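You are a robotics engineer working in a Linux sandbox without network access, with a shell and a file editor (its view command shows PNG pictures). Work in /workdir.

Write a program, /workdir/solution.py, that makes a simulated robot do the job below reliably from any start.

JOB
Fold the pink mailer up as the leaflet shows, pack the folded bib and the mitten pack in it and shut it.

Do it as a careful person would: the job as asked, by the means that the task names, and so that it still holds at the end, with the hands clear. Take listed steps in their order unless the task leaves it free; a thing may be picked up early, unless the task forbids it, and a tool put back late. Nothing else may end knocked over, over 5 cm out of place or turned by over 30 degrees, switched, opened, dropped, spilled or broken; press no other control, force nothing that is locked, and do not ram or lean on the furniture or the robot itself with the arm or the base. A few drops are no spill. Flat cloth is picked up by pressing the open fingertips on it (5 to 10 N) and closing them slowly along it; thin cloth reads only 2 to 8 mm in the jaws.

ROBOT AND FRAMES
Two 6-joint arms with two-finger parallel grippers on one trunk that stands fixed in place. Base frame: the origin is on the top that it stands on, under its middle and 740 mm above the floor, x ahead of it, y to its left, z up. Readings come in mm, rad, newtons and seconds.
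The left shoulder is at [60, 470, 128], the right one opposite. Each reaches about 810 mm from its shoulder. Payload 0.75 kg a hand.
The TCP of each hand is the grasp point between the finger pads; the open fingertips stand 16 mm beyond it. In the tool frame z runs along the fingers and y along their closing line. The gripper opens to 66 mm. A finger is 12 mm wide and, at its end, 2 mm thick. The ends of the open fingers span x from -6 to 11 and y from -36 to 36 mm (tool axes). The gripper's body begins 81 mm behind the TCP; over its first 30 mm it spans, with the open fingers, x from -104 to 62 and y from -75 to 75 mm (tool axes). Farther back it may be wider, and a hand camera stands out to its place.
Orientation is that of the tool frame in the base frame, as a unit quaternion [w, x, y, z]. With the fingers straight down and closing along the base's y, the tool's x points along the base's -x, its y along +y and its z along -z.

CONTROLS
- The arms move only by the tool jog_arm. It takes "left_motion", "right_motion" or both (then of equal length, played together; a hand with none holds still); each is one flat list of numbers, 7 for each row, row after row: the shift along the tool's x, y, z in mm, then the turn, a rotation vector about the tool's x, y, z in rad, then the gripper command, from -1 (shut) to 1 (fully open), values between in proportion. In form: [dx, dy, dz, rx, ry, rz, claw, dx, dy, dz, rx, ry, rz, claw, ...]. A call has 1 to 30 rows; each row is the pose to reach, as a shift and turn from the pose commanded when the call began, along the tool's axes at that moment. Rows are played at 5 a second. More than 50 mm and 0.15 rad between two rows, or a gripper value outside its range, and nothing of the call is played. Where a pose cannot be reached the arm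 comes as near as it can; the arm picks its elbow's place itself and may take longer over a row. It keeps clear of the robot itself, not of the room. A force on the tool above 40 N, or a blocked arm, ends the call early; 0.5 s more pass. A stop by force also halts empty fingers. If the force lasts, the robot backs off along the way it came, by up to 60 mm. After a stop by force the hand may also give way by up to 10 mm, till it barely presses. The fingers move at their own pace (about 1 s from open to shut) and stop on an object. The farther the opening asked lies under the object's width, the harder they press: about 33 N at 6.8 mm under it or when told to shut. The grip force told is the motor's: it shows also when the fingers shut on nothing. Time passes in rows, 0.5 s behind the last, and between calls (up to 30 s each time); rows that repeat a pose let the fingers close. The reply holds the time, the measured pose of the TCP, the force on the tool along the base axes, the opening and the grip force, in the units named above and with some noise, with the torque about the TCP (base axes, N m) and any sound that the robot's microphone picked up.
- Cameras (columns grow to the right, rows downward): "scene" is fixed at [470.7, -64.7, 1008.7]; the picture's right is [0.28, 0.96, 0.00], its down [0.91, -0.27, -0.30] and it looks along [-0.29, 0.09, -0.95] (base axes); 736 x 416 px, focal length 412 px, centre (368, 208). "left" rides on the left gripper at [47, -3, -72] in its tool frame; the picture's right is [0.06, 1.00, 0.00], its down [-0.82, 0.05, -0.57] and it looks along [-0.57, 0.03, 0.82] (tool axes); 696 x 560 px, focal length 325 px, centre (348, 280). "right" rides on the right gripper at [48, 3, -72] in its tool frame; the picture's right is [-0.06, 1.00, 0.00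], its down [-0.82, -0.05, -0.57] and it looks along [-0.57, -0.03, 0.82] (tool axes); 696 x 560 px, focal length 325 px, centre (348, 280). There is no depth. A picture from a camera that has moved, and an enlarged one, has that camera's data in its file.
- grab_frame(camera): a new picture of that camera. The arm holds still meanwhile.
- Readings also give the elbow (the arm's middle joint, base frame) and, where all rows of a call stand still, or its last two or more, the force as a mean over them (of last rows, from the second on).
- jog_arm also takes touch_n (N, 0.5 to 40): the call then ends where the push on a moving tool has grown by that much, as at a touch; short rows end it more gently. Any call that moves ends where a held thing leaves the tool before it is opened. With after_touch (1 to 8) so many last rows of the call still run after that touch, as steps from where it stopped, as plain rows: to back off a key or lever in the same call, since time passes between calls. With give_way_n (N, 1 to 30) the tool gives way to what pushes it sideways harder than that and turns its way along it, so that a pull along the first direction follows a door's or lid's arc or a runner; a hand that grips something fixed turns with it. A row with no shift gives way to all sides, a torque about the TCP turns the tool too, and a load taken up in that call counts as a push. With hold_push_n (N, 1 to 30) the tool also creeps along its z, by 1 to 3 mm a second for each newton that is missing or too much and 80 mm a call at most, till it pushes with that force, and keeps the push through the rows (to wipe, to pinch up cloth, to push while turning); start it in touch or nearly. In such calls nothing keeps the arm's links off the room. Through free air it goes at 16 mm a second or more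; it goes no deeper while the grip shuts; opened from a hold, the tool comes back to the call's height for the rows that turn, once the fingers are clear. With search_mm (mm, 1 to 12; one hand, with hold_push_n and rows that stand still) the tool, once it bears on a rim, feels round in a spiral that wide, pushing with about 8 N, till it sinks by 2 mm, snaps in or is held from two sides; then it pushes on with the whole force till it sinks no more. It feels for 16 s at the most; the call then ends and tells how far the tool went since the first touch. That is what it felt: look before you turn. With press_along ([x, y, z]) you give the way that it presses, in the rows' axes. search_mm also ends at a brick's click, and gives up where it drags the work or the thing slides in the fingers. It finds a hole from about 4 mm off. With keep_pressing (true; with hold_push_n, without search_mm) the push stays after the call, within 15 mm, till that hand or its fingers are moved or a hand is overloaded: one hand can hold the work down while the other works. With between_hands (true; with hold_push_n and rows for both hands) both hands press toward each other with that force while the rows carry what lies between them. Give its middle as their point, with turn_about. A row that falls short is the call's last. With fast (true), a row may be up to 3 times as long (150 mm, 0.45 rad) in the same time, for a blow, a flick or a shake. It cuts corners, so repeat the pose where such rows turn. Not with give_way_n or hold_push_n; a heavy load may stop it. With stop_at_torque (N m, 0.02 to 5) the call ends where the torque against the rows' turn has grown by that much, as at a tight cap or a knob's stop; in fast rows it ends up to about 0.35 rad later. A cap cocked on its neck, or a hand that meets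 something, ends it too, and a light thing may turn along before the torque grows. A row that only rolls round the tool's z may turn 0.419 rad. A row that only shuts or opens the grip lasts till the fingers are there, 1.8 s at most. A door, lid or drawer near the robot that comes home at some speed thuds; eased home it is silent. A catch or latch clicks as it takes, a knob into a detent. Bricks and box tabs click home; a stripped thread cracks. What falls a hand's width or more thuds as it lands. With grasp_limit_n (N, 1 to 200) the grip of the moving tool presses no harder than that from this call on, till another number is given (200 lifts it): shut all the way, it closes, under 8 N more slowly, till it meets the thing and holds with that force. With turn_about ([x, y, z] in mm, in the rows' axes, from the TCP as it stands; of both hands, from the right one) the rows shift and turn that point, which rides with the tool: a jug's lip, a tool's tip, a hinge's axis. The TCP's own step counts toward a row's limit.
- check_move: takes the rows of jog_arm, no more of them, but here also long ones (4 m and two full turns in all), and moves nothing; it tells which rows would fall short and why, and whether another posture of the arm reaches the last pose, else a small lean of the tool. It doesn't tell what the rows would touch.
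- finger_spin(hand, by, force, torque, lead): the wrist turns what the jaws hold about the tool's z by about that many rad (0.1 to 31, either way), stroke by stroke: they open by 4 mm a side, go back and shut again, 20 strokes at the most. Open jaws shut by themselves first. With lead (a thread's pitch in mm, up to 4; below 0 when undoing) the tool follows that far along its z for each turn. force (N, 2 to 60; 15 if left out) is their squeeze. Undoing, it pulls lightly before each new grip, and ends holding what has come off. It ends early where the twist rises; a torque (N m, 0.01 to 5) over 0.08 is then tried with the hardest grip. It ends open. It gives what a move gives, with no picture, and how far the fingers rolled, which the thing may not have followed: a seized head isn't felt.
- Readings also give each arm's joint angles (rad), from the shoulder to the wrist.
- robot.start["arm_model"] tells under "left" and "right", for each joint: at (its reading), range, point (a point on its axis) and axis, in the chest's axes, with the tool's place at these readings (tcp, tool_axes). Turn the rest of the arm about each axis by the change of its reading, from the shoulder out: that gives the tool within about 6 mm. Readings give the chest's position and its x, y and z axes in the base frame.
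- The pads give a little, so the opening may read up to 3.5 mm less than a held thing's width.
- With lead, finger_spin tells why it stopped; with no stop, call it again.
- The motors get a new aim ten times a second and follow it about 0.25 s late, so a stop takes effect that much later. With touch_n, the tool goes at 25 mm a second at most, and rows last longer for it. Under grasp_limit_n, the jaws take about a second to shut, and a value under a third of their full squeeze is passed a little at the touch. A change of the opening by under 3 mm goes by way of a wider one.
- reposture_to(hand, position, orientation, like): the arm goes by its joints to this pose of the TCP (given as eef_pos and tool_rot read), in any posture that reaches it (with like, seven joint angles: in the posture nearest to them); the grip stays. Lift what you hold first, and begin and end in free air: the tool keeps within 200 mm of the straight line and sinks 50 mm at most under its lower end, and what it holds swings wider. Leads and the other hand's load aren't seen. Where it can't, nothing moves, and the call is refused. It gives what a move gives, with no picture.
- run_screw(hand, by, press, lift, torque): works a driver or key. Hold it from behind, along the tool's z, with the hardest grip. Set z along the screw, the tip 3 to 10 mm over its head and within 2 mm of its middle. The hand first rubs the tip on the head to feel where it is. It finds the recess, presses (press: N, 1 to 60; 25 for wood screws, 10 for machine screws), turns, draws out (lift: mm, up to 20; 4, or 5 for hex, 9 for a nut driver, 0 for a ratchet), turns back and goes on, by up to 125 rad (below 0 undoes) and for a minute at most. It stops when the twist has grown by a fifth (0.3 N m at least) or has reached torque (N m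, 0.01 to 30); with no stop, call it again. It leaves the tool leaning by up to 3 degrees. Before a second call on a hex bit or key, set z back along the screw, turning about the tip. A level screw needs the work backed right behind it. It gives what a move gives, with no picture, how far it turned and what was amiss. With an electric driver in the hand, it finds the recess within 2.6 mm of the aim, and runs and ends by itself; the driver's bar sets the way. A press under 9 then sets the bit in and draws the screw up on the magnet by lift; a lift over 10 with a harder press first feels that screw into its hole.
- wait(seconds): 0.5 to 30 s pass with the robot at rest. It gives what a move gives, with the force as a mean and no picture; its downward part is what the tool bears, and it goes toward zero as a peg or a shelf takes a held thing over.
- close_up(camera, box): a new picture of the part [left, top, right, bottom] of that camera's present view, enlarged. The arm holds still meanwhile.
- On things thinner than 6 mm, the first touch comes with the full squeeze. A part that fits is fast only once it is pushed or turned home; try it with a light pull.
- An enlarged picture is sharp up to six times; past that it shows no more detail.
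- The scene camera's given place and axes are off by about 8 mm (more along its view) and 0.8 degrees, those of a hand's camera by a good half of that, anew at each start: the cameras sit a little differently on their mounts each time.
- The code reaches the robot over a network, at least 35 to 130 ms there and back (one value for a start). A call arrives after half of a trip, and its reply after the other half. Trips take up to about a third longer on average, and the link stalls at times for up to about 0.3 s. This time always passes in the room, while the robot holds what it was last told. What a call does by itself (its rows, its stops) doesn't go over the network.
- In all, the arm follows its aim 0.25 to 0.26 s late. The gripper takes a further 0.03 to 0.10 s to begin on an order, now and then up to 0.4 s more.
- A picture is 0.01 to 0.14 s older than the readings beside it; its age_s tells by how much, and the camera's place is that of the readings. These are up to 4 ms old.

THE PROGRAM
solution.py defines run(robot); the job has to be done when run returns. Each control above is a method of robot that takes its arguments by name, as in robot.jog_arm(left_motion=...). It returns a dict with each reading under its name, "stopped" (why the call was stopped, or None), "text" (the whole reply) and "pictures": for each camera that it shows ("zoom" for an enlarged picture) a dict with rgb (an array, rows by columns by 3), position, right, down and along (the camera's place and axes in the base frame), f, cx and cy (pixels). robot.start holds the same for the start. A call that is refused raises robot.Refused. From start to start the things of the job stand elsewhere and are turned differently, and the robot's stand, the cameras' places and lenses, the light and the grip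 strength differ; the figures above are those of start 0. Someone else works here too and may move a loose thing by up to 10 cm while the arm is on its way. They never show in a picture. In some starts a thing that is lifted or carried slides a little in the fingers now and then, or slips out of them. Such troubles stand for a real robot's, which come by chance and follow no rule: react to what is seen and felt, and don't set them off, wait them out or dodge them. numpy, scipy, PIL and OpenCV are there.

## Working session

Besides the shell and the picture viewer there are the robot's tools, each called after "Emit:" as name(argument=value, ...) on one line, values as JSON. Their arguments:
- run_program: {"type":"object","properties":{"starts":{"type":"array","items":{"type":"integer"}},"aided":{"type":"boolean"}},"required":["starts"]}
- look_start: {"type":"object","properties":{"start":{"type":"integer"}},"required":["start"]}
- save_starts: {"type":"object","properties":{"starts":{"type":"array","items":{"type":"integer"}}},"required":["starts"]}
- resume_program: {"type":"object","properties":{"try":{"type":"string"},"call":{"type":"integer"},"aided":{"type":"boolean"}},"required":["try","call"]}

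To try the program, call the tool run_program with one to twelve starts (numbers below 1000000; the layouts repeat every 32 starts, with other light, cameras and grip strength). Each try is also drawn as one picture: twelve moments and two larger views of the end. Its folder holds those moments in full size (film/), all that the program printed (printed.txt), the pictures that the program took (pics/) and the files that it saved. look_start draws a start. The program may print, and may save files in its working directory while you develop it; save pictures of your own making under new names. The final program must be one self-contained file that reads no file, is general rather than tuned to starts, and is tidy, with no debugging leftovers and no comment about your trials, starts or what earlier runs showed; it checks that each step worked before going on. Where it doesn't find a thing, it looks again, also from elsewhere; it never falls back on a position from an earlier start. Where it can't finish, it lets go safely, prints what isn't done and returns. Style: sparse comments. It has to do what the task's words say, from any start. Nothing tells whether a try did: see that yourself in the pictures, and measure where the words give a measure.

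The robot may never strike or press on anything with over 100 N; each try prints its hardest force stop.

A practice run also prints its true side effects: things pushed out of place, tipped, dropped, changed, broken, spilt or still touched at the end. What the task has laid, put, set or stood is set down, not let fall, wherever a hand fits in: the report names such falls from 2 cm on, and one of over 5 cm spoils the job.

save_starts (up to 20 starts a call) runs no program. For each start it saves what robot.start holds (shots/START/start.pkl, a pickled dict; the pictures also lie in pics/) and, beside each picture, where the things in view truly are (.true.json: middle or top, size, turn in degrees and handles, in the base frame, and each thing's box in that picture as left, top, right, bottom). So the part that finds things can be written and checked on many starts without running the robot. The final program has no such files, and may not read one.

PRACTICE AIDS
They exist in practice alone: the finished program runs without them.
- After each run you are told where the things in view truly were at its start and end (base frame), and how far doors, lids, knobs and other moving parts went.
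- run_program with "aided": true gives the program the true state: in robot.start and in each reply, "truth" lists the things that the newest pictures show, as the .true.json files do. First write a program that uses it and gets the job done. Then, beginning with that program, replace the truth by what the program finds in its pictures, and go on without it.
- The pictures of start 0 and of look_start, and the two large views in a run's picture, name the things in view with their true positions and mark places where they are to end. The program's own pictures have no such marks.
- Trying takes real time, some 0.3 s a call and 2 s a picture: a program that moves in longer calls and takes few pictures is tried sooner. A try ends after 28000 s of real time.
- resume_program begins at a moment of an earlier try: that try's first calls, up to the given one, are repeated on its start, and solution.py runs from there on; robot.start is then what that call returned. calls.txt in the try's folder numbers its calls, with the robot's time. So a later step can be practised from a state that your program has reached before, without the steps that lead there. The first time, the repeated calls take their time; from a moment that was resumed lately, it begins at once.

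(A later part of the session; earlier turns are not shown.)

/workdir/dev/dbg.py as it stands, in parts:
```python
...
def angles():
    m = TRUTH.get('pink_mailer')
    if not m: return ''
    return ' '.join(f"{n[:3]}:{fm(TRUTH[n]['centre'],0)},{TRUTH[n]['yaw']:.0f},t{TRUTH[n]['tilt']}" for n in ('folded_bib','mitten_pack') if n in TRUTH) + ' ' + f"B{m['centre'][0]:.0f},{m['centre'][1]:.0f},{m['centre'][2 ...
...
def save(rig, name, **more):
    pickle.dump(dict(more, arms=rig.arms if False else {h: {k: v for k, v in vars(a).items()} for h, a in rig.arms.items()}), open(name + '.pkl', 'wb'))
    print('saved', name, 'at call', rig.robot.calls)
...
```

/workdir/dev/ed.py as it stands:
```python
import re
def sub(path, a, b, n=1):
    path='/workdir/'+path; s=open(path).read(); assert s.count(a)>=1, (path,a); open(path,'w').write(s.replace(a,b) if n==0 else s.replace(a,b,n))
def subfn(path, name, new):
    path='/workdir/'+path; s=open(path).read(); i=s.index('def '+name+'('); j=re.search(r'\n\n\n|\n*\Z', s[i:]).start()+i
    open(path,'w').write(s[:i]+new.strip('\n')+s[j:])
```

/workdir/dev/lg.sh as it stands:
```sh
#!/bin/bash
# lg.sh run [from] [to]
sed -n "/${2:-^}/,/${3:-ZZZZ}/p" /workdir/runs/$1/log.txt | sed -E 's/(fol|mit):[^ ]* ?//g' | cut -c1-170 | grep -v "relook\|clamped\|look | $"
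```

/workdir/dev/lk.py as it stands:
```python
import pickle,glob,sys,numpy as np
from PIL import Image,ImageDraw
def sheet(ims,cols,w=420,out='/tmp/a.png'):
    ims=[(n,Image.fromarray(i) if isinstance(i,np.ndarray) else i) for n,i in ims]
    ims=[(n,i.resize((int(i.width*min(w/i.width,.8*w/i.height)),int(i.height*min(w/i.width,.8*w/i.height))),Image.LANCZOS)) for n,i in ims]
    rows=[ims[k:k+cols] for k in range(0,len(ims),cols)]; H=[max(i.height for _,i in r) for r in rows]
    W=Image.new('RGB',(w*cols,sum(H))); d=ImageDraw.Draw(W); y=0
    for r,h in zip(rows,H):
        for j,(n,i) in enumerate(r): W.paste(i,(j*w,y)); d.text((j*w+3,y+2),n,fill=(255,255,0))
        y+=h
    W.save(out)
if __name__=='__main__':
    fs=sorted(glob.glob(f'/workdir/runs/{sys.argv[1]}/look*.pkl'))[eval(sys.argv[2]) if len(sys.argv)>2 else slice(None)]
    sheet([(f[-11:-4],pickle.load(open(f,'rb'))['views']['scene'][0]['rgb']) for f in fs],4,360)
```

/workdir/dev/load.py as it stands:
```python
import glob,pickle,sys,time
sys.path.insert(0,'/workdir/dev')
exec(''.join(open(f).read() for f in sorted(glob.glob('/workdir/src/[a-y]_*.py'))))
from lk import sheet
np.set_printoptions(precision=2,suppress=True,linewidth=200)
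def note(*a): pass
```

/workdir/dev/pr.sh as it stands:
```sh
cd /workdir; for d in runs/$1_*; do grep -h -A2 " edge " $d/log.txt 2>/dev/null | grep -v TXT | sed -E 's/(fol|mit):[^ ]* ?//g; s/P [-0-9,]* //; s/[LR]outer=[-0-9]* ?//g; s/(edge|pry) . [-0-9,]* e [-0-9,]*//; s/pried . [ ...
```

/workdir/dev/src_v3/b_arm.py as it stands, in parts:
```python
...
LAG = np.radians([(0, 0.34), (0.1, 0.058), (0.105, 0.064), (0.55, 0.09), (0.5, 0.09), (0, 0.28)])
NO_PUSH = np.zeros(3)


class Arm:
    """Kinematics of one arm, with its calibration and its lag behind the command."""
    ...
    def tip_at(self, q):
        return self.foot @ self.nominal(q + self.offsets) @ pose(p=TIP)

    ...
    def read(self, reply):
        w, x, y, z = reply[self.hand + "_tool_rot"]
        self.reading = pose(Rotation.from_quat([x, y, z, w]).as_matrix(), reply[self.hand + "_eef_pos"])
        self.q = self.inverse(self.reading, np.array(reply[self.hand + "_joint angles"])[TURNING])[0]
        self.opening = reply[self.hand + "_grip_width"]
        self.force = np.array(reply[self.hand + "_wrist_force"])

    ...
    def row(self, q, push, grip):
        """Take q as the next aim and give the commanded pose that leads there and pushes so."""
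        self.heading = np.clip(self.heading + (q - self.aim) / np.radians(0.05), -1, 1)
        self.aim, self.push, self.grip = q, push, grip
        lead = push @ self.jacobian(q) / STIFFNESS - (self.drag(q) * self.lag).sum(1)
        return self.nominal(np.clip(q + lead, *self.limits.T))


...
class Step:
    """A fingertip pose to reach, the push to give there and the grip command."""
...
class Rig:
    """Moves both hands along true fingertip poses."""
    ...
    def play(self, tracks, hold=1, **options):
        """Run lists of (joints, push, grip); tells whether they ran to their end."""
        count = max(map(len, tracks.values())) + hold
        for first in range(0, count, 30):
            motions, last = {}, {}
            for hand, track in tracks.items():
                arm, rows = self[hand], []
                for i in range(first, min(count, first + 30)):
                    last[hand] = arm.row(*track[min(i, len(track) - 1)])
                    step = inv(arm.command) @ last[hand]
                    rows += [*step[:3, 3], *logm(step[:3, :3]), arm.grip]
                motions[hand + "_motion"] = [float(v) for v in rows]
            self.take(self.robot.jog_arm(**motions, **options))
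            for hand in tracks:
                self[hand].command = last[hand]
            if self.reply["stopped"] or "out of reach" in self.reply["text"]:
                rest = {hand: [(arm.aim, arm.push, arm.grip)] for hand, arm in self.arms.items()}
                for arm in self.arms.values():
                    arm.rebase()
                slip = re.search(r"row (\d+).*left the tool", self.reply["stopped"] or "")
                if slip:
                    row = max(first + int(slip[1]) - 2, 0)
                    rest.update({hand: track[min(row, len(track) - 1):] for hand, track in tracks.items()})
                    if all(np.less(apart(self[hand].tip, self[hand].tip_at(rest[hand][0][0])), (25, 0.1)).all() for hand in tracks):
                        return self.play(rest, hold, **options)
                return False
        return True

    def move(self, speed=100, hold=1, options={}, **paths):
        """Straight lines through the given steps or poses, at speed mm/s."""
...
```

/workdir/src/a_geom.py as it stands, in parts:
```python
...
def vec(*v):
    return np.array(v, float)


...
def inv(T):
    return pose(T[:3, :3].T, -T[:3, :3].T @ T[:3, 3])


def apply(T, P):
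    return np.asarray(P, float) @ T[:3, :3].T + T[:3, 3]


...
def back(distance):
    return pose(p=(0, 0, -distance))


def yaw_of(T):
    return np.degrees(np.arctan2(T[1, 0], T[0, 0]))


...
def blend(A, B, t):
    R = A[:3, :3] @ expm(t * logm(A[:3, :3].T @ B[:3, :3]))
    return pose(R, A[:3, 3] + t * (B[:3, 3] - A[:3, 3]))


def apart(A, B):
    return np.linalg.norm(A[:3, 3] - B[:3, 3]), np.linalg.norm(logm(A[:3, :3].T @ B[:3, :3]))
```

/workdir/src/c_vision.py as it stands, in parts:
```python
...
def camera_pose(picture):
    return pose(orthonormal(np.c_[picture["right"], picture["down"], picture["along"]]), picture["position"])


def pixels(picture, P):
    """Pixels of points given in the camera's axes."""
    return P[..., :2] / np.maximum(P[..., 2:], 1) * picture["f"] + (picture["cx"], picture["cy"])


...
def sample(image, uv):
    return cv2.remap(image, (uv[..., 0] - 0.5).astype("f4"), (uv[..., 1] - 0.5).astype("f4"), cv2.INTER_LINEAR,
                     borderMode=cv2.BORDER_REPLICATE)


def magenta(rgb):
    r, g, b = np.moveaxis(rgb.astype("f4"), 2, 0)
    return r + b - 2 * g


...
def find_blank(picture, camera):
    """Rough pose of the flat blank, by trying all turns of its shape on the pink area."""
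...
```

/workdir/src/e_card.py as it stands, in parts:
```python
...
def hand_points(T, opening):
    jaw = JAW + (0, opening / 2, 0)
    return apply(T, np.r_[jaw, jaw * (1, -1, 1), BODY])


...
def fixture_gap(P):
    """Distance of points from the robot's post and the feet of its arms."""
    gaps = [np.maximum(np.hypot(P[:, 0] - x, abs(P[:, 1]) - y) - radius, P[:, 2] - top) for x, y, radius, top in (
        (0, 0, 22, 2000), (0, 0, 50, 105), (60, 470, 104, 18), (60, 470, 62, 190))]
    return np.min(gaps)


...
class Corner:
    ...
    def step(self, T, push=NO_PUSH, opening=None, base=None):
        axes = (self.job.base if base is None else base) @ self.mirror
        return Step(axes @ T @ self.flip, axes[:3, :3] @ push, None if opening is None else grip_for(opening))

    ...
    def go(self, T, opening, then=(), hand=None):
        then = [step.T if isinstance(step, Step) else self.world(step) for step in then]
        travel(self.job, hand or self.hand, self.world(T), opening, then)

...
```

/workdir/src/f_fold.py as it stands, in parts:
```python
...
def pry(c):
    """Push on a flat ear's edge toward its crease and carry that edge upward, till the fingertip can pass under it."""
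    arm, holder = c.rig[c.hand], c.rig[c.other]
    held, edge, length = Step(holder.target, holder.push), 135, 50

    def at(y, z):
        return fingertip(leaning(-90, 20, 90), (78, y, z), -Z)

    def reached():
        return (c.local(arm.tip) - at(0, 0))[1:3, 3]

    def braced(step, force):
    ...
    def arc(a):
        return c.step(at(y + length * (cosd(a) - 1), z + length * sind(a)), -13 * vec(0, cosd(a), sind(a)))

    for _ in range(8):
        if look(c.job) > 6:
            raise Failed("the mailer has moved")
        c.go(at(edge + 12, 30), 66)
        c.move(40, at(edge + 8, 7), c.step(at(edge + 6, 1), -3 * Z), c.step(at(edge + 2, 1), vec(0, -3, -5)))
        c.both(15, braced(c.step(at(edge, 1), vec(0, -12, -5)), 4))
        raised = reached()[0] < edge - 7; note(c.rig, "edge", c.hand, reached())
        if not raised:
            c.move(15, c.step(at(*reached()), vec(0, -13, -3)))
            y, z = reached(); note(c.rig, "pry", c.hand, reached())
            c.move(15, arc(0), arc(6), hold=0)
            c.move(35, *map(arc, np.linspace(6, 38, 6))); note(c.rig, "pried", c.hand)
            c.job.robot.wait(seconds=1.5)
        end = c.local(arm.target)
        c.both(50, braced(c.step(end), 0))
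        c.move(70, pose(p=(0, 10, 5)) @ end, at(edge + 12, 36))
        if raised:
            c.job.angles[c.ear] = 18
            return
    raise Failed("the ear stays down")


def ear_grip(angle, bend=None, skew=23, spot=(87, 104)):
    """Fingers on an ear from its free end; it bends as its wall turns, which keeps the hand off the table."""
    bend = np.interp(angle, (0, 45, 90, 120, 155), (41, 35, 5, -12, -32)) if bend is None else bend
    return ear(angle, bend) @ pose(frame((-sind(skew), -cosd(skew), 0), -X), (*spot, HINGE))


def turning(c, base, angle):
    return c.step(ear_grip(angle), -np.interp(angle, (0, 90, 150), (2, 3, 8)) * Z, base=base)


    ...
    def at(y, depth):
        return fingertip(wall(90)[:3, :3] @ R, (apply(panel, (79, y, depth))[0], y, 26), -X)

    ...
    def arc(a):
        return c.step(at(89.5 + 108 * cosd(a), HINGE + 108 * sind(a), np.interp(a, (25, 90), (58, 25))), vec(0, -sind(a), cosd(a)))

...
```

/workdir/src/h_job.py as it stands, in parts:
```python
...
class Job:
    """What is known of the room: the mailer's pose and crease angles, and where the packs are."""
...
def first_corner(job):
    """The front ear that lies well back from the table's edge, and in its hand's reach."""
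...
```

```bash
cd /workdir; cp -r src dev/bak66; cat runs/066_start112/log.txt; cat runs/066_start112/calls.txt | cut -c1-100; ls runs/066_start112/pics; cat src/c_vision.py src/d_calib.py
```

```text
== find the mailer (1) call 0 t=0
find the mailer: row 1 steps farther than a row can; nothing moved
== find the mailer (2) call 23 t=49
find the mailer: row 1 steps farther than a row can; nothing moved
== find the mailer (3) call 24 t=49
find the mailer: row 1 steps farther than a row can; nothing moved
== find the mailer (4) call 25 t=49
Not done: find the mailer, move the packs aside, raise the front wall, raise the back wall, fold in the ears, lock the left side, lock the right side, pack the bib, pack the mitten pack, crease the flap and the left wing, crease the flap and the right wing, shut the lid
1 4.3 s jog_arm
2 5.2 s reposture_to
3 6.0 s reposture_to
4 6.1 s grab_frame
5 7.2 s close_up
6 16.7 s jog_arm
7 17.7 s jog_arm
8 17.8 s grab_frame
9 21.7 s jog_arm
10 21.8 s grab_frame
11 25.3 s jog_arm
12 25.4 s grab_frame
13 29.0 s jog_arm
14 29.2 s grab_frame
15 35.1 s jog_arm
16 35.2 s grab_frame
17 40.6 s jog_arm
18 40.7 s grab_frame
19 44.9 s jog_arm
20 45.0 s grab_frame
21 48.9 s jog_arm
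22 49.0 s grab_frame
000_left.json
000_left.png
000_right.json
000_right.png
000_scene.json
000_scene.png
005_scene.json
005_scene.png
006_zoom.json
006_zoom.png
010_left.json
010_left.png
012_left.json
012_left.png
015_left.json
015_left.png
018_left.json
018_left.png
021_left.json
021_left.png
024_left.json
024_left.png
026_left.json
026_left.png
029_left.json
029_left.png


# ---------------------------------------------------------------- pictures

CARD = 3.0
# Half of the blank's outline; x runs from the lid to the front wall, y across.
OUTLINE = [
    [(106.3, 0), (107.5, 5.4), (112, 9.4), (117.2, 11), (117.2, 85), (115, 86.5), (113.5, 110), (99.2, 135),
     (61.6, 135), (57.7, 131)],
    [(55.5, 138), (55.5, 152)], [(51.2, 153), (48.3, 219.7), (39.2, 219.7)], [(17.4, 219.7), (0, 219.7)],
    [(0, 219.7), (-17.4, 219.7)], [(-39.2, 219.7), (-48.3, 219.7), (-51.2, 153)], [(-55.5, 152), (-55.5, 138)],
    [(-57.7, 131), (-61.6, 135), (-99.3, 135), (-113.6, 110.5), (-115.2, 86.5)],
    [(-121.6, 86), (-125, 95), (-131, 104), (-140.4, 113.8), (-151, 122.6), (-164.8, 131.5), (-197, 131.7),
     (-216.3, 78.5)],
    [(-223.3, 73), (-257, 72.8), (-266, 71), (-274, 66), (-278, 59.5), (-279.7, 52), (-279.7, 0)]]
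SLOTS = [[(x + 11.3 * s, 82.2 - 2.3 * s), (x - 11.3 * s, 82.2 - 2.3 * s)] for x in (-28.4, 28.4) for s in (1, -1)]
FINGER_CORNERS = vec((7.7, -33.6, 17.5), (-2.6, -33.6, 17.3), (7.7, 33.6, 17.5), (-2.6, 33.6, 17.3))


def edge_samples(lines, step=4.0):
    """Points along both halves of the given lines, with their outward normals."""
    points, normals = [], []
    for line in lines:
        for a, b in zip(vec(*line), vec(*line[1:])):
            length = np.linalg.norm(b - a)
            count = int(length / step) if length > 5 else 0
            for side in (1, -1):
                for k in range(count):
                    x, y = a + (b - a) * (k + 0.5) / count
                    points.append((x, y * side, CARD))
                    normals.append(((b - a)[1] / length, -(b - a)[0] / length * side, 0))
    return vec(*points), vec(*normals)


BLANK_EDGES = edge_samples(OUTLINE + SLOTS)


def camera_pose(picture):
    return pose(orthonormal(np.c_[picture["right"], picture["down"], picture["along"]]), picture["position"])


def pixels(picture, P):
    """Pixels of points given in the camera's axes."""
    return P[..., :2] / np.maximum(P[..., 2:], 1) * picture["f"] + (picture["cx"], picture["cy"])


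def on_plane(picture, camera, uv, height):
    uv = np.asarray(uv, float)
    rays = np.c_[(uv - (picture["cx"], picture["cy"])) / picture["f"], np.ones(len(uv))] @ camera[:3, :3].T
    return camera[:3, 3] + rays * ((height - camera[2, 3]) / np.minimum(rays[:, 2], -0.05))[:, None]


def sample(image, uv):
    return cv2.remap(image, (uv[..., 0] - 0.5).astype("f4"), (uv[..., 1] - 0.5).astype("f4"), cv2.INTER_LINEAR,
                     borderMode=cv2.BORDER_REPLICATE)


def magenta(rgb):
    r, g, b = np.moveaxis(rgb.astype("f4"), 2, 0)
    return r + b - 2 * g


def pink_mask(rgb):
    smooth = cv2.GaussianBlur(rgb, (0, 0), 1.0)
    share = magenta(smooth) / (smooth.sum(2) + 40.0)
    return share > max(0.06, 0.5 * np.percentile(share, 99.5))


def find_blank(picture, camera):
    """Rough pose of the flat blank, by trying all turns of its shape on the pink area."""
    scale, half = 4.0, 200
    grid = (np.dstack(np.meshgrid(*[np.arange(-half, half)] * 2, indexing="ij")) * scale)
    ground = np.dstack([grid, np.full(grid.shape[:2], CARD)])
    uv = pixels(picture, apply(inv(camera), ground))
    pink = sample(pink_mask(picture["rgb"]).astype("f4"), uv)
    bright = sample(picture["rgb"].max(2).astype("f4"), uv)
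    seen = (uv > 0).all(2) & (uv < picture["rgb"].shape[1::-1]).all(2) & (bright > 0.4 * np.median(bright[pink > 0.5]))
    score = ((2 * pink - 1) * seen).astype("f4")
    half_outline = vec(*[p for line in OUTLINE for p in line])
    shape = np.r_[half_outline, half_outline[::-1] * (1, -1)]
    best = (-np.inf,)
    for yaw in range(-180, 180, 3):
        template = np.zeros((151, 151), "f4")
        corners = shape @ rot(Z, yaw)[:2, :2].T / scale + 75
        cv2.fillPoly(template, [np.round(corners[:, ::-1]).astype("i4")], 1.0)
        _, value, _, (j, i) = cv2.minMaxLoc(cv2.matchTemplate(score, template, cv2.TM_CCORR))
        best = max(best, (value / template.sum(), (i + 75 - half) * scale, (j + 75 - half) * scale, yaw))
    return flat(*best[1:]), best[0]


def fit_blank(picture, guess, reaches=(40, 30, 22, 15, 10, 7, 5, 4, 3, 3), edges=BLANK_EDGES):
    """Pose of the flat blank in the camera's axes, the middle of what was seen, and the share of edges found."""
    colour, bright = magenta(picture["rgb"]), picture["rgb"].max(2).astype("f4")
    level, dark, T = np.percentile(colour, 97), 0.33 * np.percentile(bright, 90), guess
    for reach in reaches:
        P, N = apply(T, edges[0]), edges[1] @ T[:3, :3].T
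        uv = pixels(picture, P)
        inside = (P[:, 2] > 30) & (uv > 4).all(1) & (uv < vec(*colour.shape[::-1]) - 4).all(1)
        if inside.sum() < 30:
            return guess, guess[:3, 3], 0.0
        P, N, uv = P[inside], N[inside], uv[inside]
        n = (pixels(picture, P + 0.1 * np.cross(T[:3, 2], N)) - uv)[:, ::-1] * (1, -1)
        n *= (np.sign(((pixels(picture, P + 0.1 * N) - uv) * n).sum(1)) / np.linalg.norm(n, axis=1))[:, None]
        steps = np.arange(-reach - 1, reach + 1.01, 0.5)
        profile = sample(cv2.GaussianBlur(colour, (0, 0), max(0.8, reach / 12)), uv[:, None] + steps[:, None] * n[:, None])
        fall, steps = profile[:, :-2] - profile[:, 2:], steps[1:-1]
        k = np.clip((fall * np.exp(-0.5 * (steps / reach) ** 2)).argmax(1), 1, len(steps) - 2)
        a, b, c = (fall[np.arange(len(k)), k + d] for d in (-1, 0, 1))
        shift = steps[k] + 0.25 * np.clip((a - c) / np.minimum(a - 2 * b + c, -1e-6), -2, 2)
        beyond = sample(bright, (uv + (shift + 9)[:, None] * n)[:, None])[:, 0]
        good = (b > 0.1 * level / max(1, reach / 10)) & (beyond > dark)
        if good.sum() < 30:
            return guess, guess[:3, 3], 0.0
        P, n, shift = P[good], n[good], shift[good]
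        pull = np.c_[n, -(n * P[:, :2]).sum(1) / P[:, 2]] * picture["f"] / P[:, 2:]
        middle, x = P.mean(0), np.zeros(6)
        J = np.c_[pull, np.cross(P - middle, pull)]
        for _ in range(6):
            rest = shift - J @ x
            spread = max(0.35, 1.5 * np.median(abs(rest)))
            w = 1 / (1 + (rest / spread / 1.5) ** 2) ** 2 / spread ** 2
            x = np.linalg.solve(J.T @ (J * w[:, None]) + np.diag([0.01] * 3 + [300] * 3), J.T @ (w * shift))
        T = pose(expm(x[3:]), middle + x[:3]) @ pose(p=-middle) @ T
    return T, middle, (abs(shift - J @ x) < 1).sum() / inside.sum()


def find_finger_corners(pictures):
    """The two inner corners of each open fingertip, in pixels."""
    stack = np.sort([cv2.GaussianBlur(p["rgb"][..., 0].astype("f4"), (0, 0), 0.7) for p in pictures], axis=0)
    light = stack[-max(1, len(pictures) // 3):].mean(0)
    width = light.shape[1]
    dark = light < 0.5 * (np.median(light[150:280, 300:400]) + np.percentile(light[280:420], 10))
    labels = cv2.connectedComponents(cv2.morphologyEx(dark.astype("u1"), cv2.MORPH_OPEN, np.ones((3, 3))))[1]

    def edge(a, b, outward):
        shares, steps = np.linspace(0, 1, 14), np.arange(-7, 7.01, 0.25)
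        for _ in range(2):
            n = unit(b - a)[::-1] * (1, -1)
            n *= np.sign(n @ outward)
            rise = np.diff(sample(light, (a + shares[:, None] * (b - a))[:, None] + steps[:, None] * n), axis=1)
            rise = np.maximum(rise - 0.5 * rise.max(1, keepdims=True), 1e-9)
            slope, level = np.polyfit(shares, rise @ (steps[1:] - 0.125) / rise.sum(1), 1)
            a, b = a + level * n, b + (level + slope) * n
        return np.cross([*a, 1], [*b, 1])

    corners = []
    for side, columns in ((-1, slice(120, width // 2)), (1, slice(width // 2, width - 120))):
        part = np.zeros_like(labels)
        part[130:340, columns] = labels[130:340, columns]
        points = np.argwhere(part == np.bincount(part[part > 0]).argmax())[:, ::-1] + 0.5
        a = points[(points @ (0.6 * side, 0.8)).argmin()]
        near = points[np.linalg.norm(points - a, axis=1) < 60]
        b = near[(near @ (0.99 * side, -0.13)).argmin()]
        end = edge(a + 0.2 * (b - a), a + 0.8 * (b - a), (-side, 0))
        for flank in (edge(a + (12 * side, 2), a + (45 * side, 11), (0, -1)),
                      edge(b + (3 * side, 7), b + (18 * side, 42), (-side, 0))):
            crossing = np.cross(end, flank)
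            corners.append(crossing[:2] / crossing[2])
    return vec(*corners)


# ---------------------------------------------------------------- calibration

DOWN = frame(-Z, -X)
CAMERA = vec(47, 0, -72) - TIP
ERROR_SPREAD = vec(4, 4, 5, 0.8, 0.8, 2, 1.5, 1.5, 4, 2, 3, 6, 6, 6, 0.5, 0.5, 0.5)


def leaning(azimuth, lean, roll=0):
    """Fingers leaning from the vertical toward an azimuth; at roll 0 the camera rides on the upper side."""
    return rot(Z, azimuth) @ rot(Y, -lean) @ frame(-Z, X) @ rot(Z, roll)


def parked(arm):
    return arm.solve(pose(DOWN, (290, 400 * arm.side, 230)), arm.zero)[0]


def viewpoints(arm, blank, count):
    """Reachable views of the blank whose joint angles differ as much as they can."""
    rng, found = np.random.default_rng(0), []
    for _ in range(600):
        R = leaning(arm.side * rng.uniform(-165, -15), rng.uniform(0, 55), rng.uniform(-180, 180))
        sight = R @ unit((-0.45, 0, 0.9))
        spot = apply(blank, (rng.uniform(-20, 30), arm.side * rng.uniform(-10, 70), 0))
        tip = spot - sight * rng.uniform(190, 290) - R @ CAMERA
        if sight[2] > -0.65 or tip[2] < 70 or min(np.hypot(*(tip - k * R[:, 2])[:2]) for k in (0, 110, 220)) < 170:
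            continue
        q, miss = arm.solve(pose(R, tip), parked(arm))
        if miss < 1 and abs(q[3]) < 1.2 and 0.45 < q[2] and 0.45 < q[4] < 2.1 and abs(q[5]) < 2.8:
            found.append(q)
        if len(found) == 50:
            break
    if len(found) < count:
        raise Failed("the mailer lies out of the hands' sight")
    found, weight = vec(*found), vec(3, 2, 1.5, 2, 2, 0.6)
    chosen = [found[np.linalg.norm((found - found.mean(0)) * weight, axis=1).argmin()]]
    while len(chosen) < count:
        gaps = np.linalg.norm((found[:, None] - chosen) * weight, axis=2).min(1)
        chosen.append(found[gaps.argmax()])
    return sorted(chosen, key=lambda q: q[5])


def solve_errors(rig, views, corners, blank):
    """Errors of both arms and the blank's pose, from views of the blank and of the fingertips."""
    def residuals(x):
        out = [x[:34] / np.tile(ERROR_SPREAD, 2) * 0.35]
        sheet = blank @ flat(*x[34:])
        for i, hand in enumerate(HANDS):
            arm = rig[hand]
            arm.set_errors(x[17 * i:17 * i + 17])
            for view in views[hand]:
                camera = arm.correction(view["q"]) @ camera_pose(view["picture"]) @ arm.mount
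                error = inv(view["blank"] @ inv(sheet) @ camera)
                out += [apply(error, view["middle"]) - view["middle"], np.degrees(logm(error[:3, :3])) * 4]
            if hand in corners:
                seat, picture, seen = corners[hand]
                out.append(1.5 * (pixels(picture, apply(inv(seat @ arm.mount), FINGER_CORNERS)) - seen).ravel())
        return np.concatenate(out)

    fit = least_squares(residuals, np.r_[rig["left"].errors, rig["right"].errors, 0, 0, 0], max_nfev=8)
    return blank @ flat(*fit.x[34:]), np.sqrt(np.mean(residuals(fit.x)[34:] ** 2))


def calibrate(rig, blank, count=8):
    views, corners = {hand: [] for hand in HANDS}, {}
    for hand in HANDS:
        arm, offset = rig[hand], np.eye(4)
        for q in viewpoints(arm, blank, count):
            rig.swing({hand: q})
            picture = rig.picture(hand)
            camera = arm.correction(arm.q) @ camera_pose(picture) @ arm.mount
            rough, _ = find_blank(picture, camera)
            fits = [fit_blank(picture, inv(camera) @ guess) for guess in (offset @ blank, rough)]
            seen, middle, share = max(fits, key=lambda fit: fit[2])
            if share > 0.5:
                views[hand].append(dict(q=arm.q, picture=picture, blank=seen, middle=middle,
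                                        seat=inv(arm.reading) @ camera_pose(picture)))
                offset = camera @ seen @ inv(blank)
        rig.swing({hand: parked(arm)})
        if len(views[hand]) < 4:
            raise Failed(f"the {hand} hand's camera has not found the blank")
        seats = np.mean([view["seat"] for view in views[hand]], axis=0)
        corners[hand] = (pose(orthonormal(seats[:3, :3]), seats[:3, 3]), picture,
                         find_finger_corners([view["picture"] for view in views[hand]]))
    blank, rest = solve_errors(rig, views, corners, blank)
    note(rig, "calibrated", None, [len(v) for v in views.values()] + [rest * 10])
    if rest > 3:
        raise Failed("the views of the blank do not agree")
    return blank
```

```bash
cd /workdir && for d in runs/066_*; do echo "$d $(grep -c ' edge ' $d/log.txt) edges; $(grep -E '^== .*\([2-9]\)' $d/log.txt | grep -v 'ears (2)' | sed 's/ call.*//' | tr '\n' ' ')"; grep -E '^[a-zA-Z]|STOP|TIGHT|calibrated' $d/log.txt | sed -E 's/(fol|mit):[^ ]* ?//g' | cut -c1-130; done
```

```text
runs/066_start100 2 edges; 
#39 calibrated 8.0,8.0,2.7 | B192,-13,2 2°
The mailer is packed and shut.
runs/066_start101 2 edges; 
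#40 calibrated 8.0,8.0,2.7 | B201,48,2 30°
The mailer is packed and shut.
runs/066_start102 3 edges; == raise the front wall (2) 
#40 calibrated 8.0,8.0,4.7 | B193,-96,2 34°
raise the front wall: the finger did not get under the ear
#125 TIGHT l 360,366,230 e 1,0,0 P 0,0,0 F2/4 w44 -17.3,14.0,3.0 | 
   STOP stopped in row 3 (right hand): the held thing left the tool; the commanded pose is now the measured one
   STOP stopped in row 2 (right hand): the held thing left the tool; the commanded pose is now the measured one
The mailer is packed and shut.
runs/066_start103 2 edges; 
#40 calibrated 8.0,8.0,3.2 | B219,-74,2 -19°
The mailer is packed and shut.
runs/066_start106 2 edges; 
#39 calibrated 8.0,8.0,3.5 | B240,-73,2 5°
   STOP stopped in row 2 (left hand): the held thing left the tool; the commanded pose is now the measured one
The mailer is packed and shut.
runs/066_start110 2 edges; 
#42 calibrated 8.0,8.0,2.5 | B150,59,2 27°
#97 TIGHT l 78,115,47 e 0,-1,0 P 0,0,0 F3/28 w36 3.4,7.0,2.0 | Rfront_ear=17
   STOP stopped in row 17 (left hand): the held thing left the tool; the commanded pose is now the measured one
   STOP stopped in row 3 (left hand): the held thing left the tool; the commanded pose is now the measured one
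   STOP stopped in row 17 (right hand): the held thing left the tool; the commanded pose is now the measured one
The mailer is packed and shut.
runs/066_start111 2 edges; 
#41 calibrated 8.0,8.0,3.4 | B172,69,2 31°
#98 TIGHT l 78,115,47 e -1,-1,0 P 0,0,0 F3/26 w36 -1.0,7.0,2.0 | Rfront_ear=18
The mailer is packed and shut.
runs/066_start112 0 edges; == find the mailer (2) == find the mailer (3) == find the mailer (4) 
find the mailer: row 1 steps farther than a row can; nothing moved
find the mailer: row 1 steps farther than a row can; nothing moved
find the mailer: row 1 steps farther than a row can; nothing moved
Not done: find the mailer, move the packs aside, raise the front wall, raise the back wall, fold in the ears, lock the left side, 
runs/066_start113 2 edges; 
#40 calibrated 8.0,8.0,2.6 | B217,59,2 -2°
   STOP stopped in row 3 (right hand): the held thing left the tool; the commanded pose is now the measured one
The mailer is packed and shut.
runs/066_start114 2 edges; 
#40 calibrated 8.0,8.0,2.4 | B254,45,2 -17°
   STOP stopped in row 17 (right hand): the held thing left the tool; the commanded pose is now the measured one
   STOP stopped in row 2 (right hand): the held thing left the tool; the commanded pose is now the measured one
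   STOP stopped in row 4 (right hand): the held thing left the tool; the commanded pose is now the measured one
The mailer is packed and shut.
runs/066_start117 2 edges; 
#39 calibrated 8.0,8.0,3.2 | B245,-27,2 34°
The mailer is packed and shut.
runs/066_start126 2 edges; 
#41 calibrated 6.0,7.0,3.2 | B172,21,2 -33°
   STOP stopped in row 17 (right hand): the held thing left the tool; the commanded pose is now the measured one
The mailer is packed and shut.
```

```bash
cd /workdir && bash dev/lg.sh 066_start102 "raise the front" "fold in the ears"; for d in runs/066_*; do grep -h "look" $d/log.txt | grep -E "wing|[lr]w=|!" | sed -E 's/(fol|mit):[^ ]* ?//g; s/\|.*//' | grep -E "[lr]w=|!" | tr '\n' ';' | sed -E 's/look x//g; s/ag[0-9.]+//g' | cut -c1-420; echo; done
```

```text
== raise the front wall (1) call 74 t=157
#75 look x1 193,-96,34 ag0.99 lfe=7 | 
#80 look x1 193,-96,34 ag0.99  | 
#83 edge l 78,103,12 e 0,0,-1 P 0,-12,-5 F20/25 134.9,-0.5 | 
#84 pry l 78,103,11 e 0,-1,0 P 0,-13,-3 F22/28 133.6,-0.2 | B193,-97,2
#86 pried l 78,91,42 e 0,6,-10 P 0,-10,-8 F17/30 | Rfront_ear=26
#90 look x1 193,-98,34 ag0.99  | Rfront_ear=11
#93 edge l 78,103,12 e 3,-4,-1 P 0,-12,-5 F17/29 131.0,-0.3 | 
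#94 pry l 78,99,11 e 3,-15,7 P 0,-13,-3 F7/28 115.7,6.3 | B193,-98,2 Rfront_ear=35
#96 pried l 78,73,49 e 7,-7,-3 P 0,-10,-8 F5/29 | Rfront_ear=72
#100 look x1 193,-97,34 ag0.99  !lfe7/38 | Rfront_ear=38
#103 edge l 78,103,12 e 6,-14,4 P 0,-12,-5 F5/28 121.1,5.5 | 
raise the front wall: the finger did not get under the ear
#115 withdrawn l 80,143,79 e 0,0,-1 P 0,0,0 F4/29 w48 | B194,-98,2 Rfront_ear=43
#118 withdrawn r 76,-45,65 e -1,1,0 P 0,0,0 F4/4 w30 | B196,-105,2 Rfront_ear=42
#123 look x1 195,-104,34 ag0.99 front=8 !front8/0 !lfe18/42 | 
== raise the front wall (2) call 123 t=264
#124 look x1 195,-104,34 ag0.99 lfe=44 !front8/0 | 
#125 TIGHT l 360,366,230 e 1,0,0 P 0,0,0 F2/4 w44 -17.3,14.0,3.0 | 
#130 pinched standing l 85,100,18 e -2,-1,0 P 0,0,0 F4/2 w2 | B192,-106,2 31° Rfront_ear=40 front=4
#134 rolled l 29,101,25 e 4,5,-1 P 0,0,-8 F7/0 w2 | B189,8,3 -17° t1 Lback_ear=1 Lfront_ear=-20 Rback_ear=1 Rfront_ear=-26 Rlid_wing=1 Router=1 front=145
#143 look x2 204,-9,-9 ag0.98 front=84 !lfe-12/5 | B205,-8,2 -9° Lfront_ear=-7 Rfront_ear=5 Rinner=1 Router=0 Rtop=1 front=84
== raise the back wall (1) call 143 t=323
#149 look x1 222,48,-46 ag0.99 lbe=3 !lfe-12/5 | B222,48,2 -46°
#159 pinched l -87,99,14 e 2,-1,1 P 0,0,0 F4/9 w2 | B222,48,3 t1 Louter=1 Rback_ear=41 Router=0 back=-2 front=91
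#168 rolled l -28,101,24 e 0,2,0 P 0,0,-8 F14/1 w2 | B229,44,6 -45° t3 Lback_ear=-31 Llid_wing=1 Rback_ear=-33 Router=3 back=149 front=84
#177 look x2 203,54,-58 ag0.96 back=88 !lfe-12/5 | B204,54,2 -58° Lback_ear=-16 Rback_ear=-8 Router=1 back=87
== fold in the ears (1) call 177 t=441
#88 1 188,-11,2   !rfe1/18 ;#156 1 212,-4,-6   !lbe0/-16 ;#167 1 209,-4,-6  lfe=96 ERR 0.5,3.0,-0.1 !lbe0/-16 ;#365 1 229,-24,-6  lw=93 ;#392 1 231,24,6  rw=94 ;#425 1 233,26,7  lid=92 flap=105 ERR 0.4,3.8,0.6 !flap105/88 ;

#196 1 213,3,6   !rbe0/-17 ;#207 1 210,5,5  rfe=92 !rbe0/-17 ;#405 1 229,-27,-6  lw=92 ERR -2.9,0.2,-0.1 ;#432 1 229,23,7  rw=96 ERR -1.8,-2.6,-0.3 ;

#100 1 193,-97,34   !lfe7/38 ;#123 1 195,-104,34  front=8 !front8/0 !lfe18/42 ;#124 1 195,-104,34  lfe=44 !front8/0 ;#143 2 204,-9,-9  front=84 !lfe-12/5 ;#149 1 222,48,-46  lbe=3 !lfe-12/5 ;#177 2 203,54,-58  back=88 !lfe-12/5 ;#183 1 212,2,6   !lfe-12/5 !rbe0/-16 ;#194 1 209,3,5  rfe=95 !lfe-12/5 !rbe0/-16 ;#392 1 232,-23,-7  lw=94 ;#419 1 230,22,7  rw=96 ;

#157 1 213,3,-6   !lbe0/-17 ;#168 1 211,0,-5  lfe=96 !lbe0/-17 ;#365 1 230,-25,-6  lw=91 ;#392 1 230,20,7  rw=93 ERR -2.9,-0.9,-0.2 ;

#166 1 213,-2,-6   !lbe0/-16 ;#177 1 208,-5,-6  lfe=91 !lbe0/-16 ;#377 1 232,-26,-7  lw=93 ;#404 1 227,23,6  rw=93 ;

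#91 1 152,58,27   !lfe-1/15 ;#158 1 214,1,6   !rbe0/-17 ;#169 1 211,1,6  rfe=98 ERR 0.7,-2.5,0.9 !rbe0/-17 ;#374 1 229,-26,-7  lw=93 ;#401 1 232,23,7  rw=92 ;

#92 1 175,68,31   !lfe-1/16 ;#158 1 213,3,6   !rbe0/-17 ;#169 1 210,4,5  rfe=94 !rbe0/-17 ;#367 1 230,-25,-7  lw=94 ERR -2.7,1.1,-0.4 ;#394 1 228,24,6  rw=93 ;


#373 1 230,-22,-6  lw=95 ;#400 1 230,25,6  rw=94 ;

#367 1 229,-23,-7  lw=92 ;#396 1 229,23,5  rw=91 ;

#92 1 251,-30,33   !lfe0/20 ;#369 1 232,-24,-6  lw=94 ;#396 1 230,21,6  rw=91 ;

#97 1 166,26,-32   !rfe-2/18 ;#165 1 212,-2,-6   !lbe0/-16 ;#176 1 208,-4,-6  lfe=91 !lbe0/-16 ;#376 1 228,-21,-7  lw=94 ;#403 1 230,25,6  rw=92 ;
```

```bash
cd /workdir && cat > /tmp/e.py <<'E'
import sys; sys.path.insert(0,'dev')
from ed import *
sub('src/f_fold.py','''        raised = reached()[0] < edge - 7; note(c.rig, "edge", c.hand, reached())
        if not raised:
            c.move(15, c.step(at(*reached()), vec(0, -13, -3)))
            y, z = reached(); note(c.rig, "pry", c.hand, reached())
            c.move(15, arc(0), arc(6), hold=0)''','''        note(c.rig, "edge", c.hand, reached())
        if reached()[0] > under:
            c.move(15, c.step(at(*reached()), vec(0, -13, -3))); note(c.rig, "pry", c.hand, reached())
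        y, z = reached()
        if y > under:
            c.move(15, arc(0), arc(6), hold=0)''')
sub('src/f_fold.py','''        if raised:
            c.job''','''        if y <= under:
            c.job''')
sub('src/f_fold.py','held, edge, length = Step(holder.target, holder.push), 135, 50','held, edge, under, length = Step(holder.target, holder.push), 135, 128, 50')
sub('src/b_arm.py','''                arm, rows = self[hand], []
                for i in range(first, min(count, first + 30)):
                    last[hand] = arm.row(*track[min(i, len(track) - 1)])
''','''                arm, rows = self[hand], []
                last[hand] = arm.command
                for i in range(first, min(count, first + 30)):
                    wanted = arm.row(*track[min(i, len(track) - 1)])
                    last[hand] = blend(last[hand], wanted, 1 / max(1, *np.divide(apart(last[hand], wanted), LONGEST_ROW)))
''')
sub('src/b_arm.py','''NO_PUSH = np.zeros(3)
''','''LONGEST_ROW = 49, 0.145
NO_PUSH = np.zeros(3)
''')
E
python3 /tmp/e.py; cat > dev/t1.py <<'E'
exec(open('/workdir/dev/load.py').read())
import glob
def load(run,n):
    d=pickle.load(open(f'/workdir/runs/{run}/state{n}.pkl','rb')); rig=Rig.__new__(Rig); rig.arms={}
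    for h,v in d['arms'].items(): a=Arm.__new__(Arm); vars(a).update(v); rig.arms[h]=a
    job=Job.__new__(Job); job.rig=rig; job.base=d['blank']; job.angles=defaultdict(float,d['angles']); vars(job).update(d['more']); return job
job=load('066_start102','123'); job.angles['left front ear']=44
c,stand=first_corner(job)
def swing(goals,grips={}):
    for h,q in goals.items():
        a=job.rig[h]
        for t in np.linspace(0,1,6):
            qq=a.aim+(q-a.aim)*t; P=hand_points(a.tip_at(qq),44); print(np.degrees(qq).round(), a.tip_at(qq)[:3,3].round(), round(P[:,2].min()), round(fixture_gap(P)))
        a.aim=a.q=q; print()
job.rig.swing=swing; job.rig.grip=lambda *a,**k:0
def note(*a): print(a[1:])
grip=ear_grip(8); c.go(grip@back(55),44,[grip,turning(c,stand,75),turning(c,stand,155)])
E
python3 dev/t1.py
```

```text
('TIGHT', 'left', array([-26.03,  14.  ,   3.  ]))
[ 17. -22. 109.  -0.  94.  19.] [290. 400. 230.] 230 122
[ 17. -21. 103.  -0.  98.  19.] [294. 399. 255.] 255 146
[ 17. -20.  97.  -0. 103.  19.] [295. 398. 280.] 280 153
[ 17. -18.  91.  -0. 108.  19.] [295. 398. 304.] 304 160
[ 17. -17.  85.  -0. 112.  19.] [293. 399. 327.] 327 163
[ 17. -16.  80.  -0. 117.  19.] [290. 400. 350.] 350 167

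[ 17. -16.  80.  -0. 117.  19.] [290. 400. 350.] 350 167
[ 27. -12.  91. -10.  90.  43.] [370. 357. 281.] 280 185
[ 36.  -9. 103. -20.  64.  67.] [418. 291. 220.] 214 203
[ 45.  -5. 115. -30.  38.  91.] [415. 201. 164.] 151 200
[ 55.  -1. 126. -40.  11. 116.] [342. 112. 106.] 88 188
[ 64.   3. 138. -50. -15. 140.] [202.  67.  53.] 34 121
```

```bash
cd /workdir && cat > dev/t2.py <<'E'
exec(open('/workdir/dev/load.py').read())
for s in range(0,32,3):
    st=pickle.load(open(f'/workdir/shots/{s}/start.pkl','rb'))
    print(s,[ (k,round(float(find_blank(p,camera_pose(p))[1]),2)) for k,p in st['pictures'].items()])
import json
from PIL import Image
for d in sorted(glob.glob('/workdir/runs/066_*')):
    f=sorted(glob.glob(d+'/pics/*_scene.png'))[1]; p=json.load(open(f[:-3]+'json')); p['rgb']=np.array(Image.open(f).convert('RGB'))
    try: print(d[-3:],round(float(find_blank(p,camera_pose(p))[1]),2),end='; ')
    except Exception as e: print(e,p.keys()); break
E
python3 dev/t2.py
```

```text
0 [('scene', 0.7), ('right', 0.23), ('left', 0.24)]
3 [('scene', 0.74), ('right', 0.52), ('left', 0.1)]
6 [('scene', 0.97), ('right', 0.07), ('left', 0.25)]
9 [('scene', 0.81), ('right', 0.2), ('left', 0.1)]
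12 [('scene', 0.77), ('right', 0.06), ('left', 0.01)]
15 [('scene', 0.72), ('right', 0.07), ('left', 0.0)]
18 [('scene', 0.71), ('right', 0.22), ('left', 0.44)]
21 [('scene', 0.86), ('right', 0.18), ('left', 0.39)]
24 [('scene', 0.79), ('right', 0.2), ('left', 0.23)]
27 [('scene', 0.75), ('right', 0.13), ('left', 0.18)]
30 [('scene', 0.87), ('right', 0.25), ('left', 0.0)]
100 0.83; 101 0.83; 102 0.28; 103 0.85; 106 0.85; 110 0.77; 111 0.85; 112 0.8; 113 0.83; 114 0.9; 117 0.93; 126 0.87; 
```

```bash
cd /workdir && ls runs/066_start102/pics | head -12; python3 - <<'E'
from PIL import Image; import glob
f=sorted(glob.glob('runs/066_start102/pics/*_scene.png'))[:2]+sorted(glob.glob('runs/066_start102/pics/*_zoom.png'))[:1]
ims=[Image.open(x).convert('RGB') for x in f]; ims[2].thumbnail((736,416))
o=Image.new('RGB',(736*2,416*2))
for i,m in enumerate(ims): o.paste(m,(736*(i%2),416*(i//2)))
o.save('/tmp/a.png')
E
grep " scene " runs/066_*/log.txt | cut -c1-70
```

```text
000_left.json
000_left.png
000_right.json
000_right.png
000_scene.json
000_scene.png
004_scene.json
004_scene.png
005_zoom.json
005_zoom.png
009_left.json
009_left.png
runs/066_start100/log.txt:#40 scene 9.8,0.3,0.0 | 
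runs/066_start101/log.txt:#41 scene 9.3,0.1,0.0 | 
runs/066_start102/log.txt:#41 scene 9.9,0.2,0.0 | 
runs/066_start103/log.txt:#41 scene 9.5,0.1,0.0 | 
runs/066_start106/log.txt:#40 scene 9.3,0.1,0.0 | 
runs/066_start110/log.txt:#43 scene 9.7,0.1,0.0 | 
runs/066_start111/log.txt:#42 scene 9.7,0.1,0.0 | 
runs/066_start113/log.txt:#41 scene 9.4,0.1,0.0 | 
runs/066_start114/log.txt:#41 scene 9.4,0.2,0.0 | 
runs/066_start117/log.txt:#40 scene 9.6,0.1,0.0 | 
runs/066_start126/log.txt:#42 scene 9.0,0.4,0.0 | 
```

View /tmp/a.png

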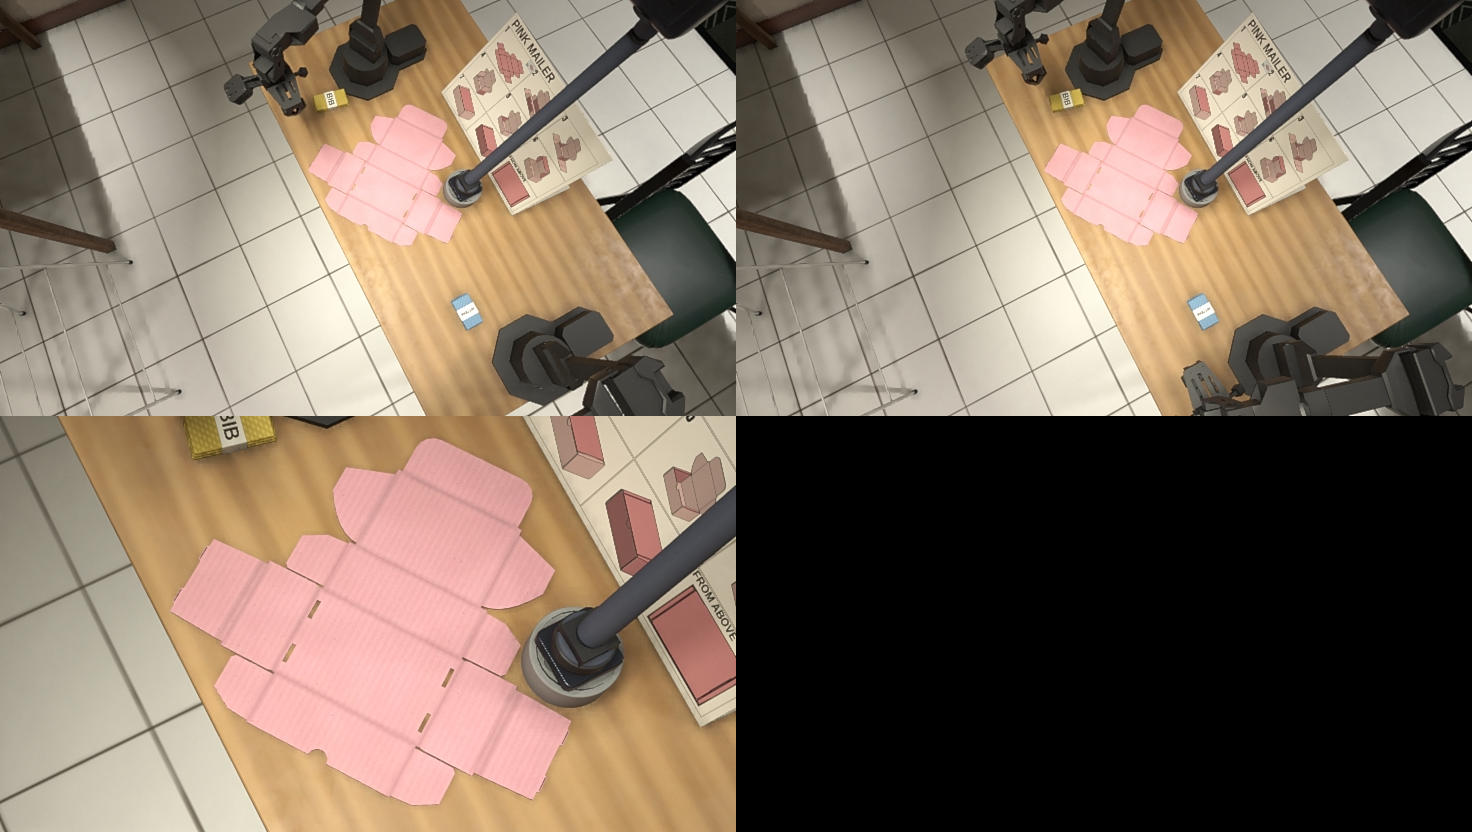

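```bash
cd /workdir && cat > dev/t3.py <<'E'
exec(open('/workdir/dev/load.py').read())
import json
from PIL import Image
from multiprocessing import Pool
def one(d):
    try:
        f=sorted(glob.glob(d+'/pics/*_scene.png'))[1]; p=json.load(open(f[:-3]+'json')); p['rgb']=np.array(Image.open(f).convert('RGB'))
        T=pickle.load(open(sorted(glob.glob(d+'/see*.pkl'))[0],'rb'))['fits'][0][1][0]
    except Exception as e: return None
    cam=camera_pose(p); sm=cv2.GaussianBlur(p['rgb'],(0,0),1.0); share=(magenta(sm)/(sm.sum(2)+40.0)).astype('f4')
    B,sc=find_blank(p,cam)
    g=np.array([(x,y,3) for x in range(-220,100,8) for y in range(-60,61,8)],float)
    uv=pixels(p,apply(inv(cam)@B,g)); v=sample(share,uv[None])[0]; br=sample(sm.max(2).astype('f4'),uv[None])[0]; v=v[br>0.6*np.median(br)]
    g=np.array([(x,y,0) for x in range(-200,500,8) for y in range(-500,501,8)],float); w=sample(share,pixels(p,apply(inv(cam),g))[None])[0]
    loc=apply(inv(B),g); w=w[(abs(loc[:,1])>230)|(loc[:,0]>130)]
    return d.split('start')[1], round(sc,2), np.round(np.percentile(v,[10,50])*1000), round(500*np.percentile(share,99.5)), np.round(np.percentile(w,[50,90])*1000), np.round(B[:2,3]-T[:2]), round(yaw_of(B)-T[2])
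ds={d.split('start')[1]:d for d in sorted(glob.glob('/workdir/runs/0[56]*'))}
with Pool(4) as P: R=[r for r in P.map(one,list(ds.values())) if r]
for r in sorted(R,key=lambda r:r[2][0]-max(60,r[3]))[:12]: print(*r)
print(len(R), 'min blank10',min(r[2][0] for r in R),'max ground',max(r[4][0] for r in R),max(r[4][1] for r in R))
E
python3 dev/t3.py
```

```text
102 0.28 [49. 62.] 49 [-19.  -9.] [  3. -20.] -1
92 0.65 [74. 78.] 43 [-44. -34.] [  5. -14.] 0
67 0.81 [82. 92.] 62 [-5.  5.] [-4. -7.] -2
1 0.81 [85. 89.] 48 [-26. -15.] [6. 6.] -2
11 0.88 [86. 94.] 53 [-22.  -8.] [-1. -1.] 0
15 0.74 [87. 91.] 48 [-29. -18.] [15. -1.] -1
38 0.9 [87. 93.] 53 [-21.  -9.] [-1. -9.] -1
55 0.73 [116. 120.] 89 [-1.  8.] [-2.  1.] -1
83 0.81 [88. 91.] 51 [-32. -23.] [-13. -19.] -1
110 0.77 [ 98. 102.] 65 [-18.  -7.] [-7. 12.] 0
14 0.75 [ 95. 100.] 58 [-23. -12.] [-1. -3.] 0
5 0.83 [ 97. 101.] 61 [-18.  -9.] [ 4. -0.] 0
52 min blank10 49.0 max ground 9.0 20.0
```

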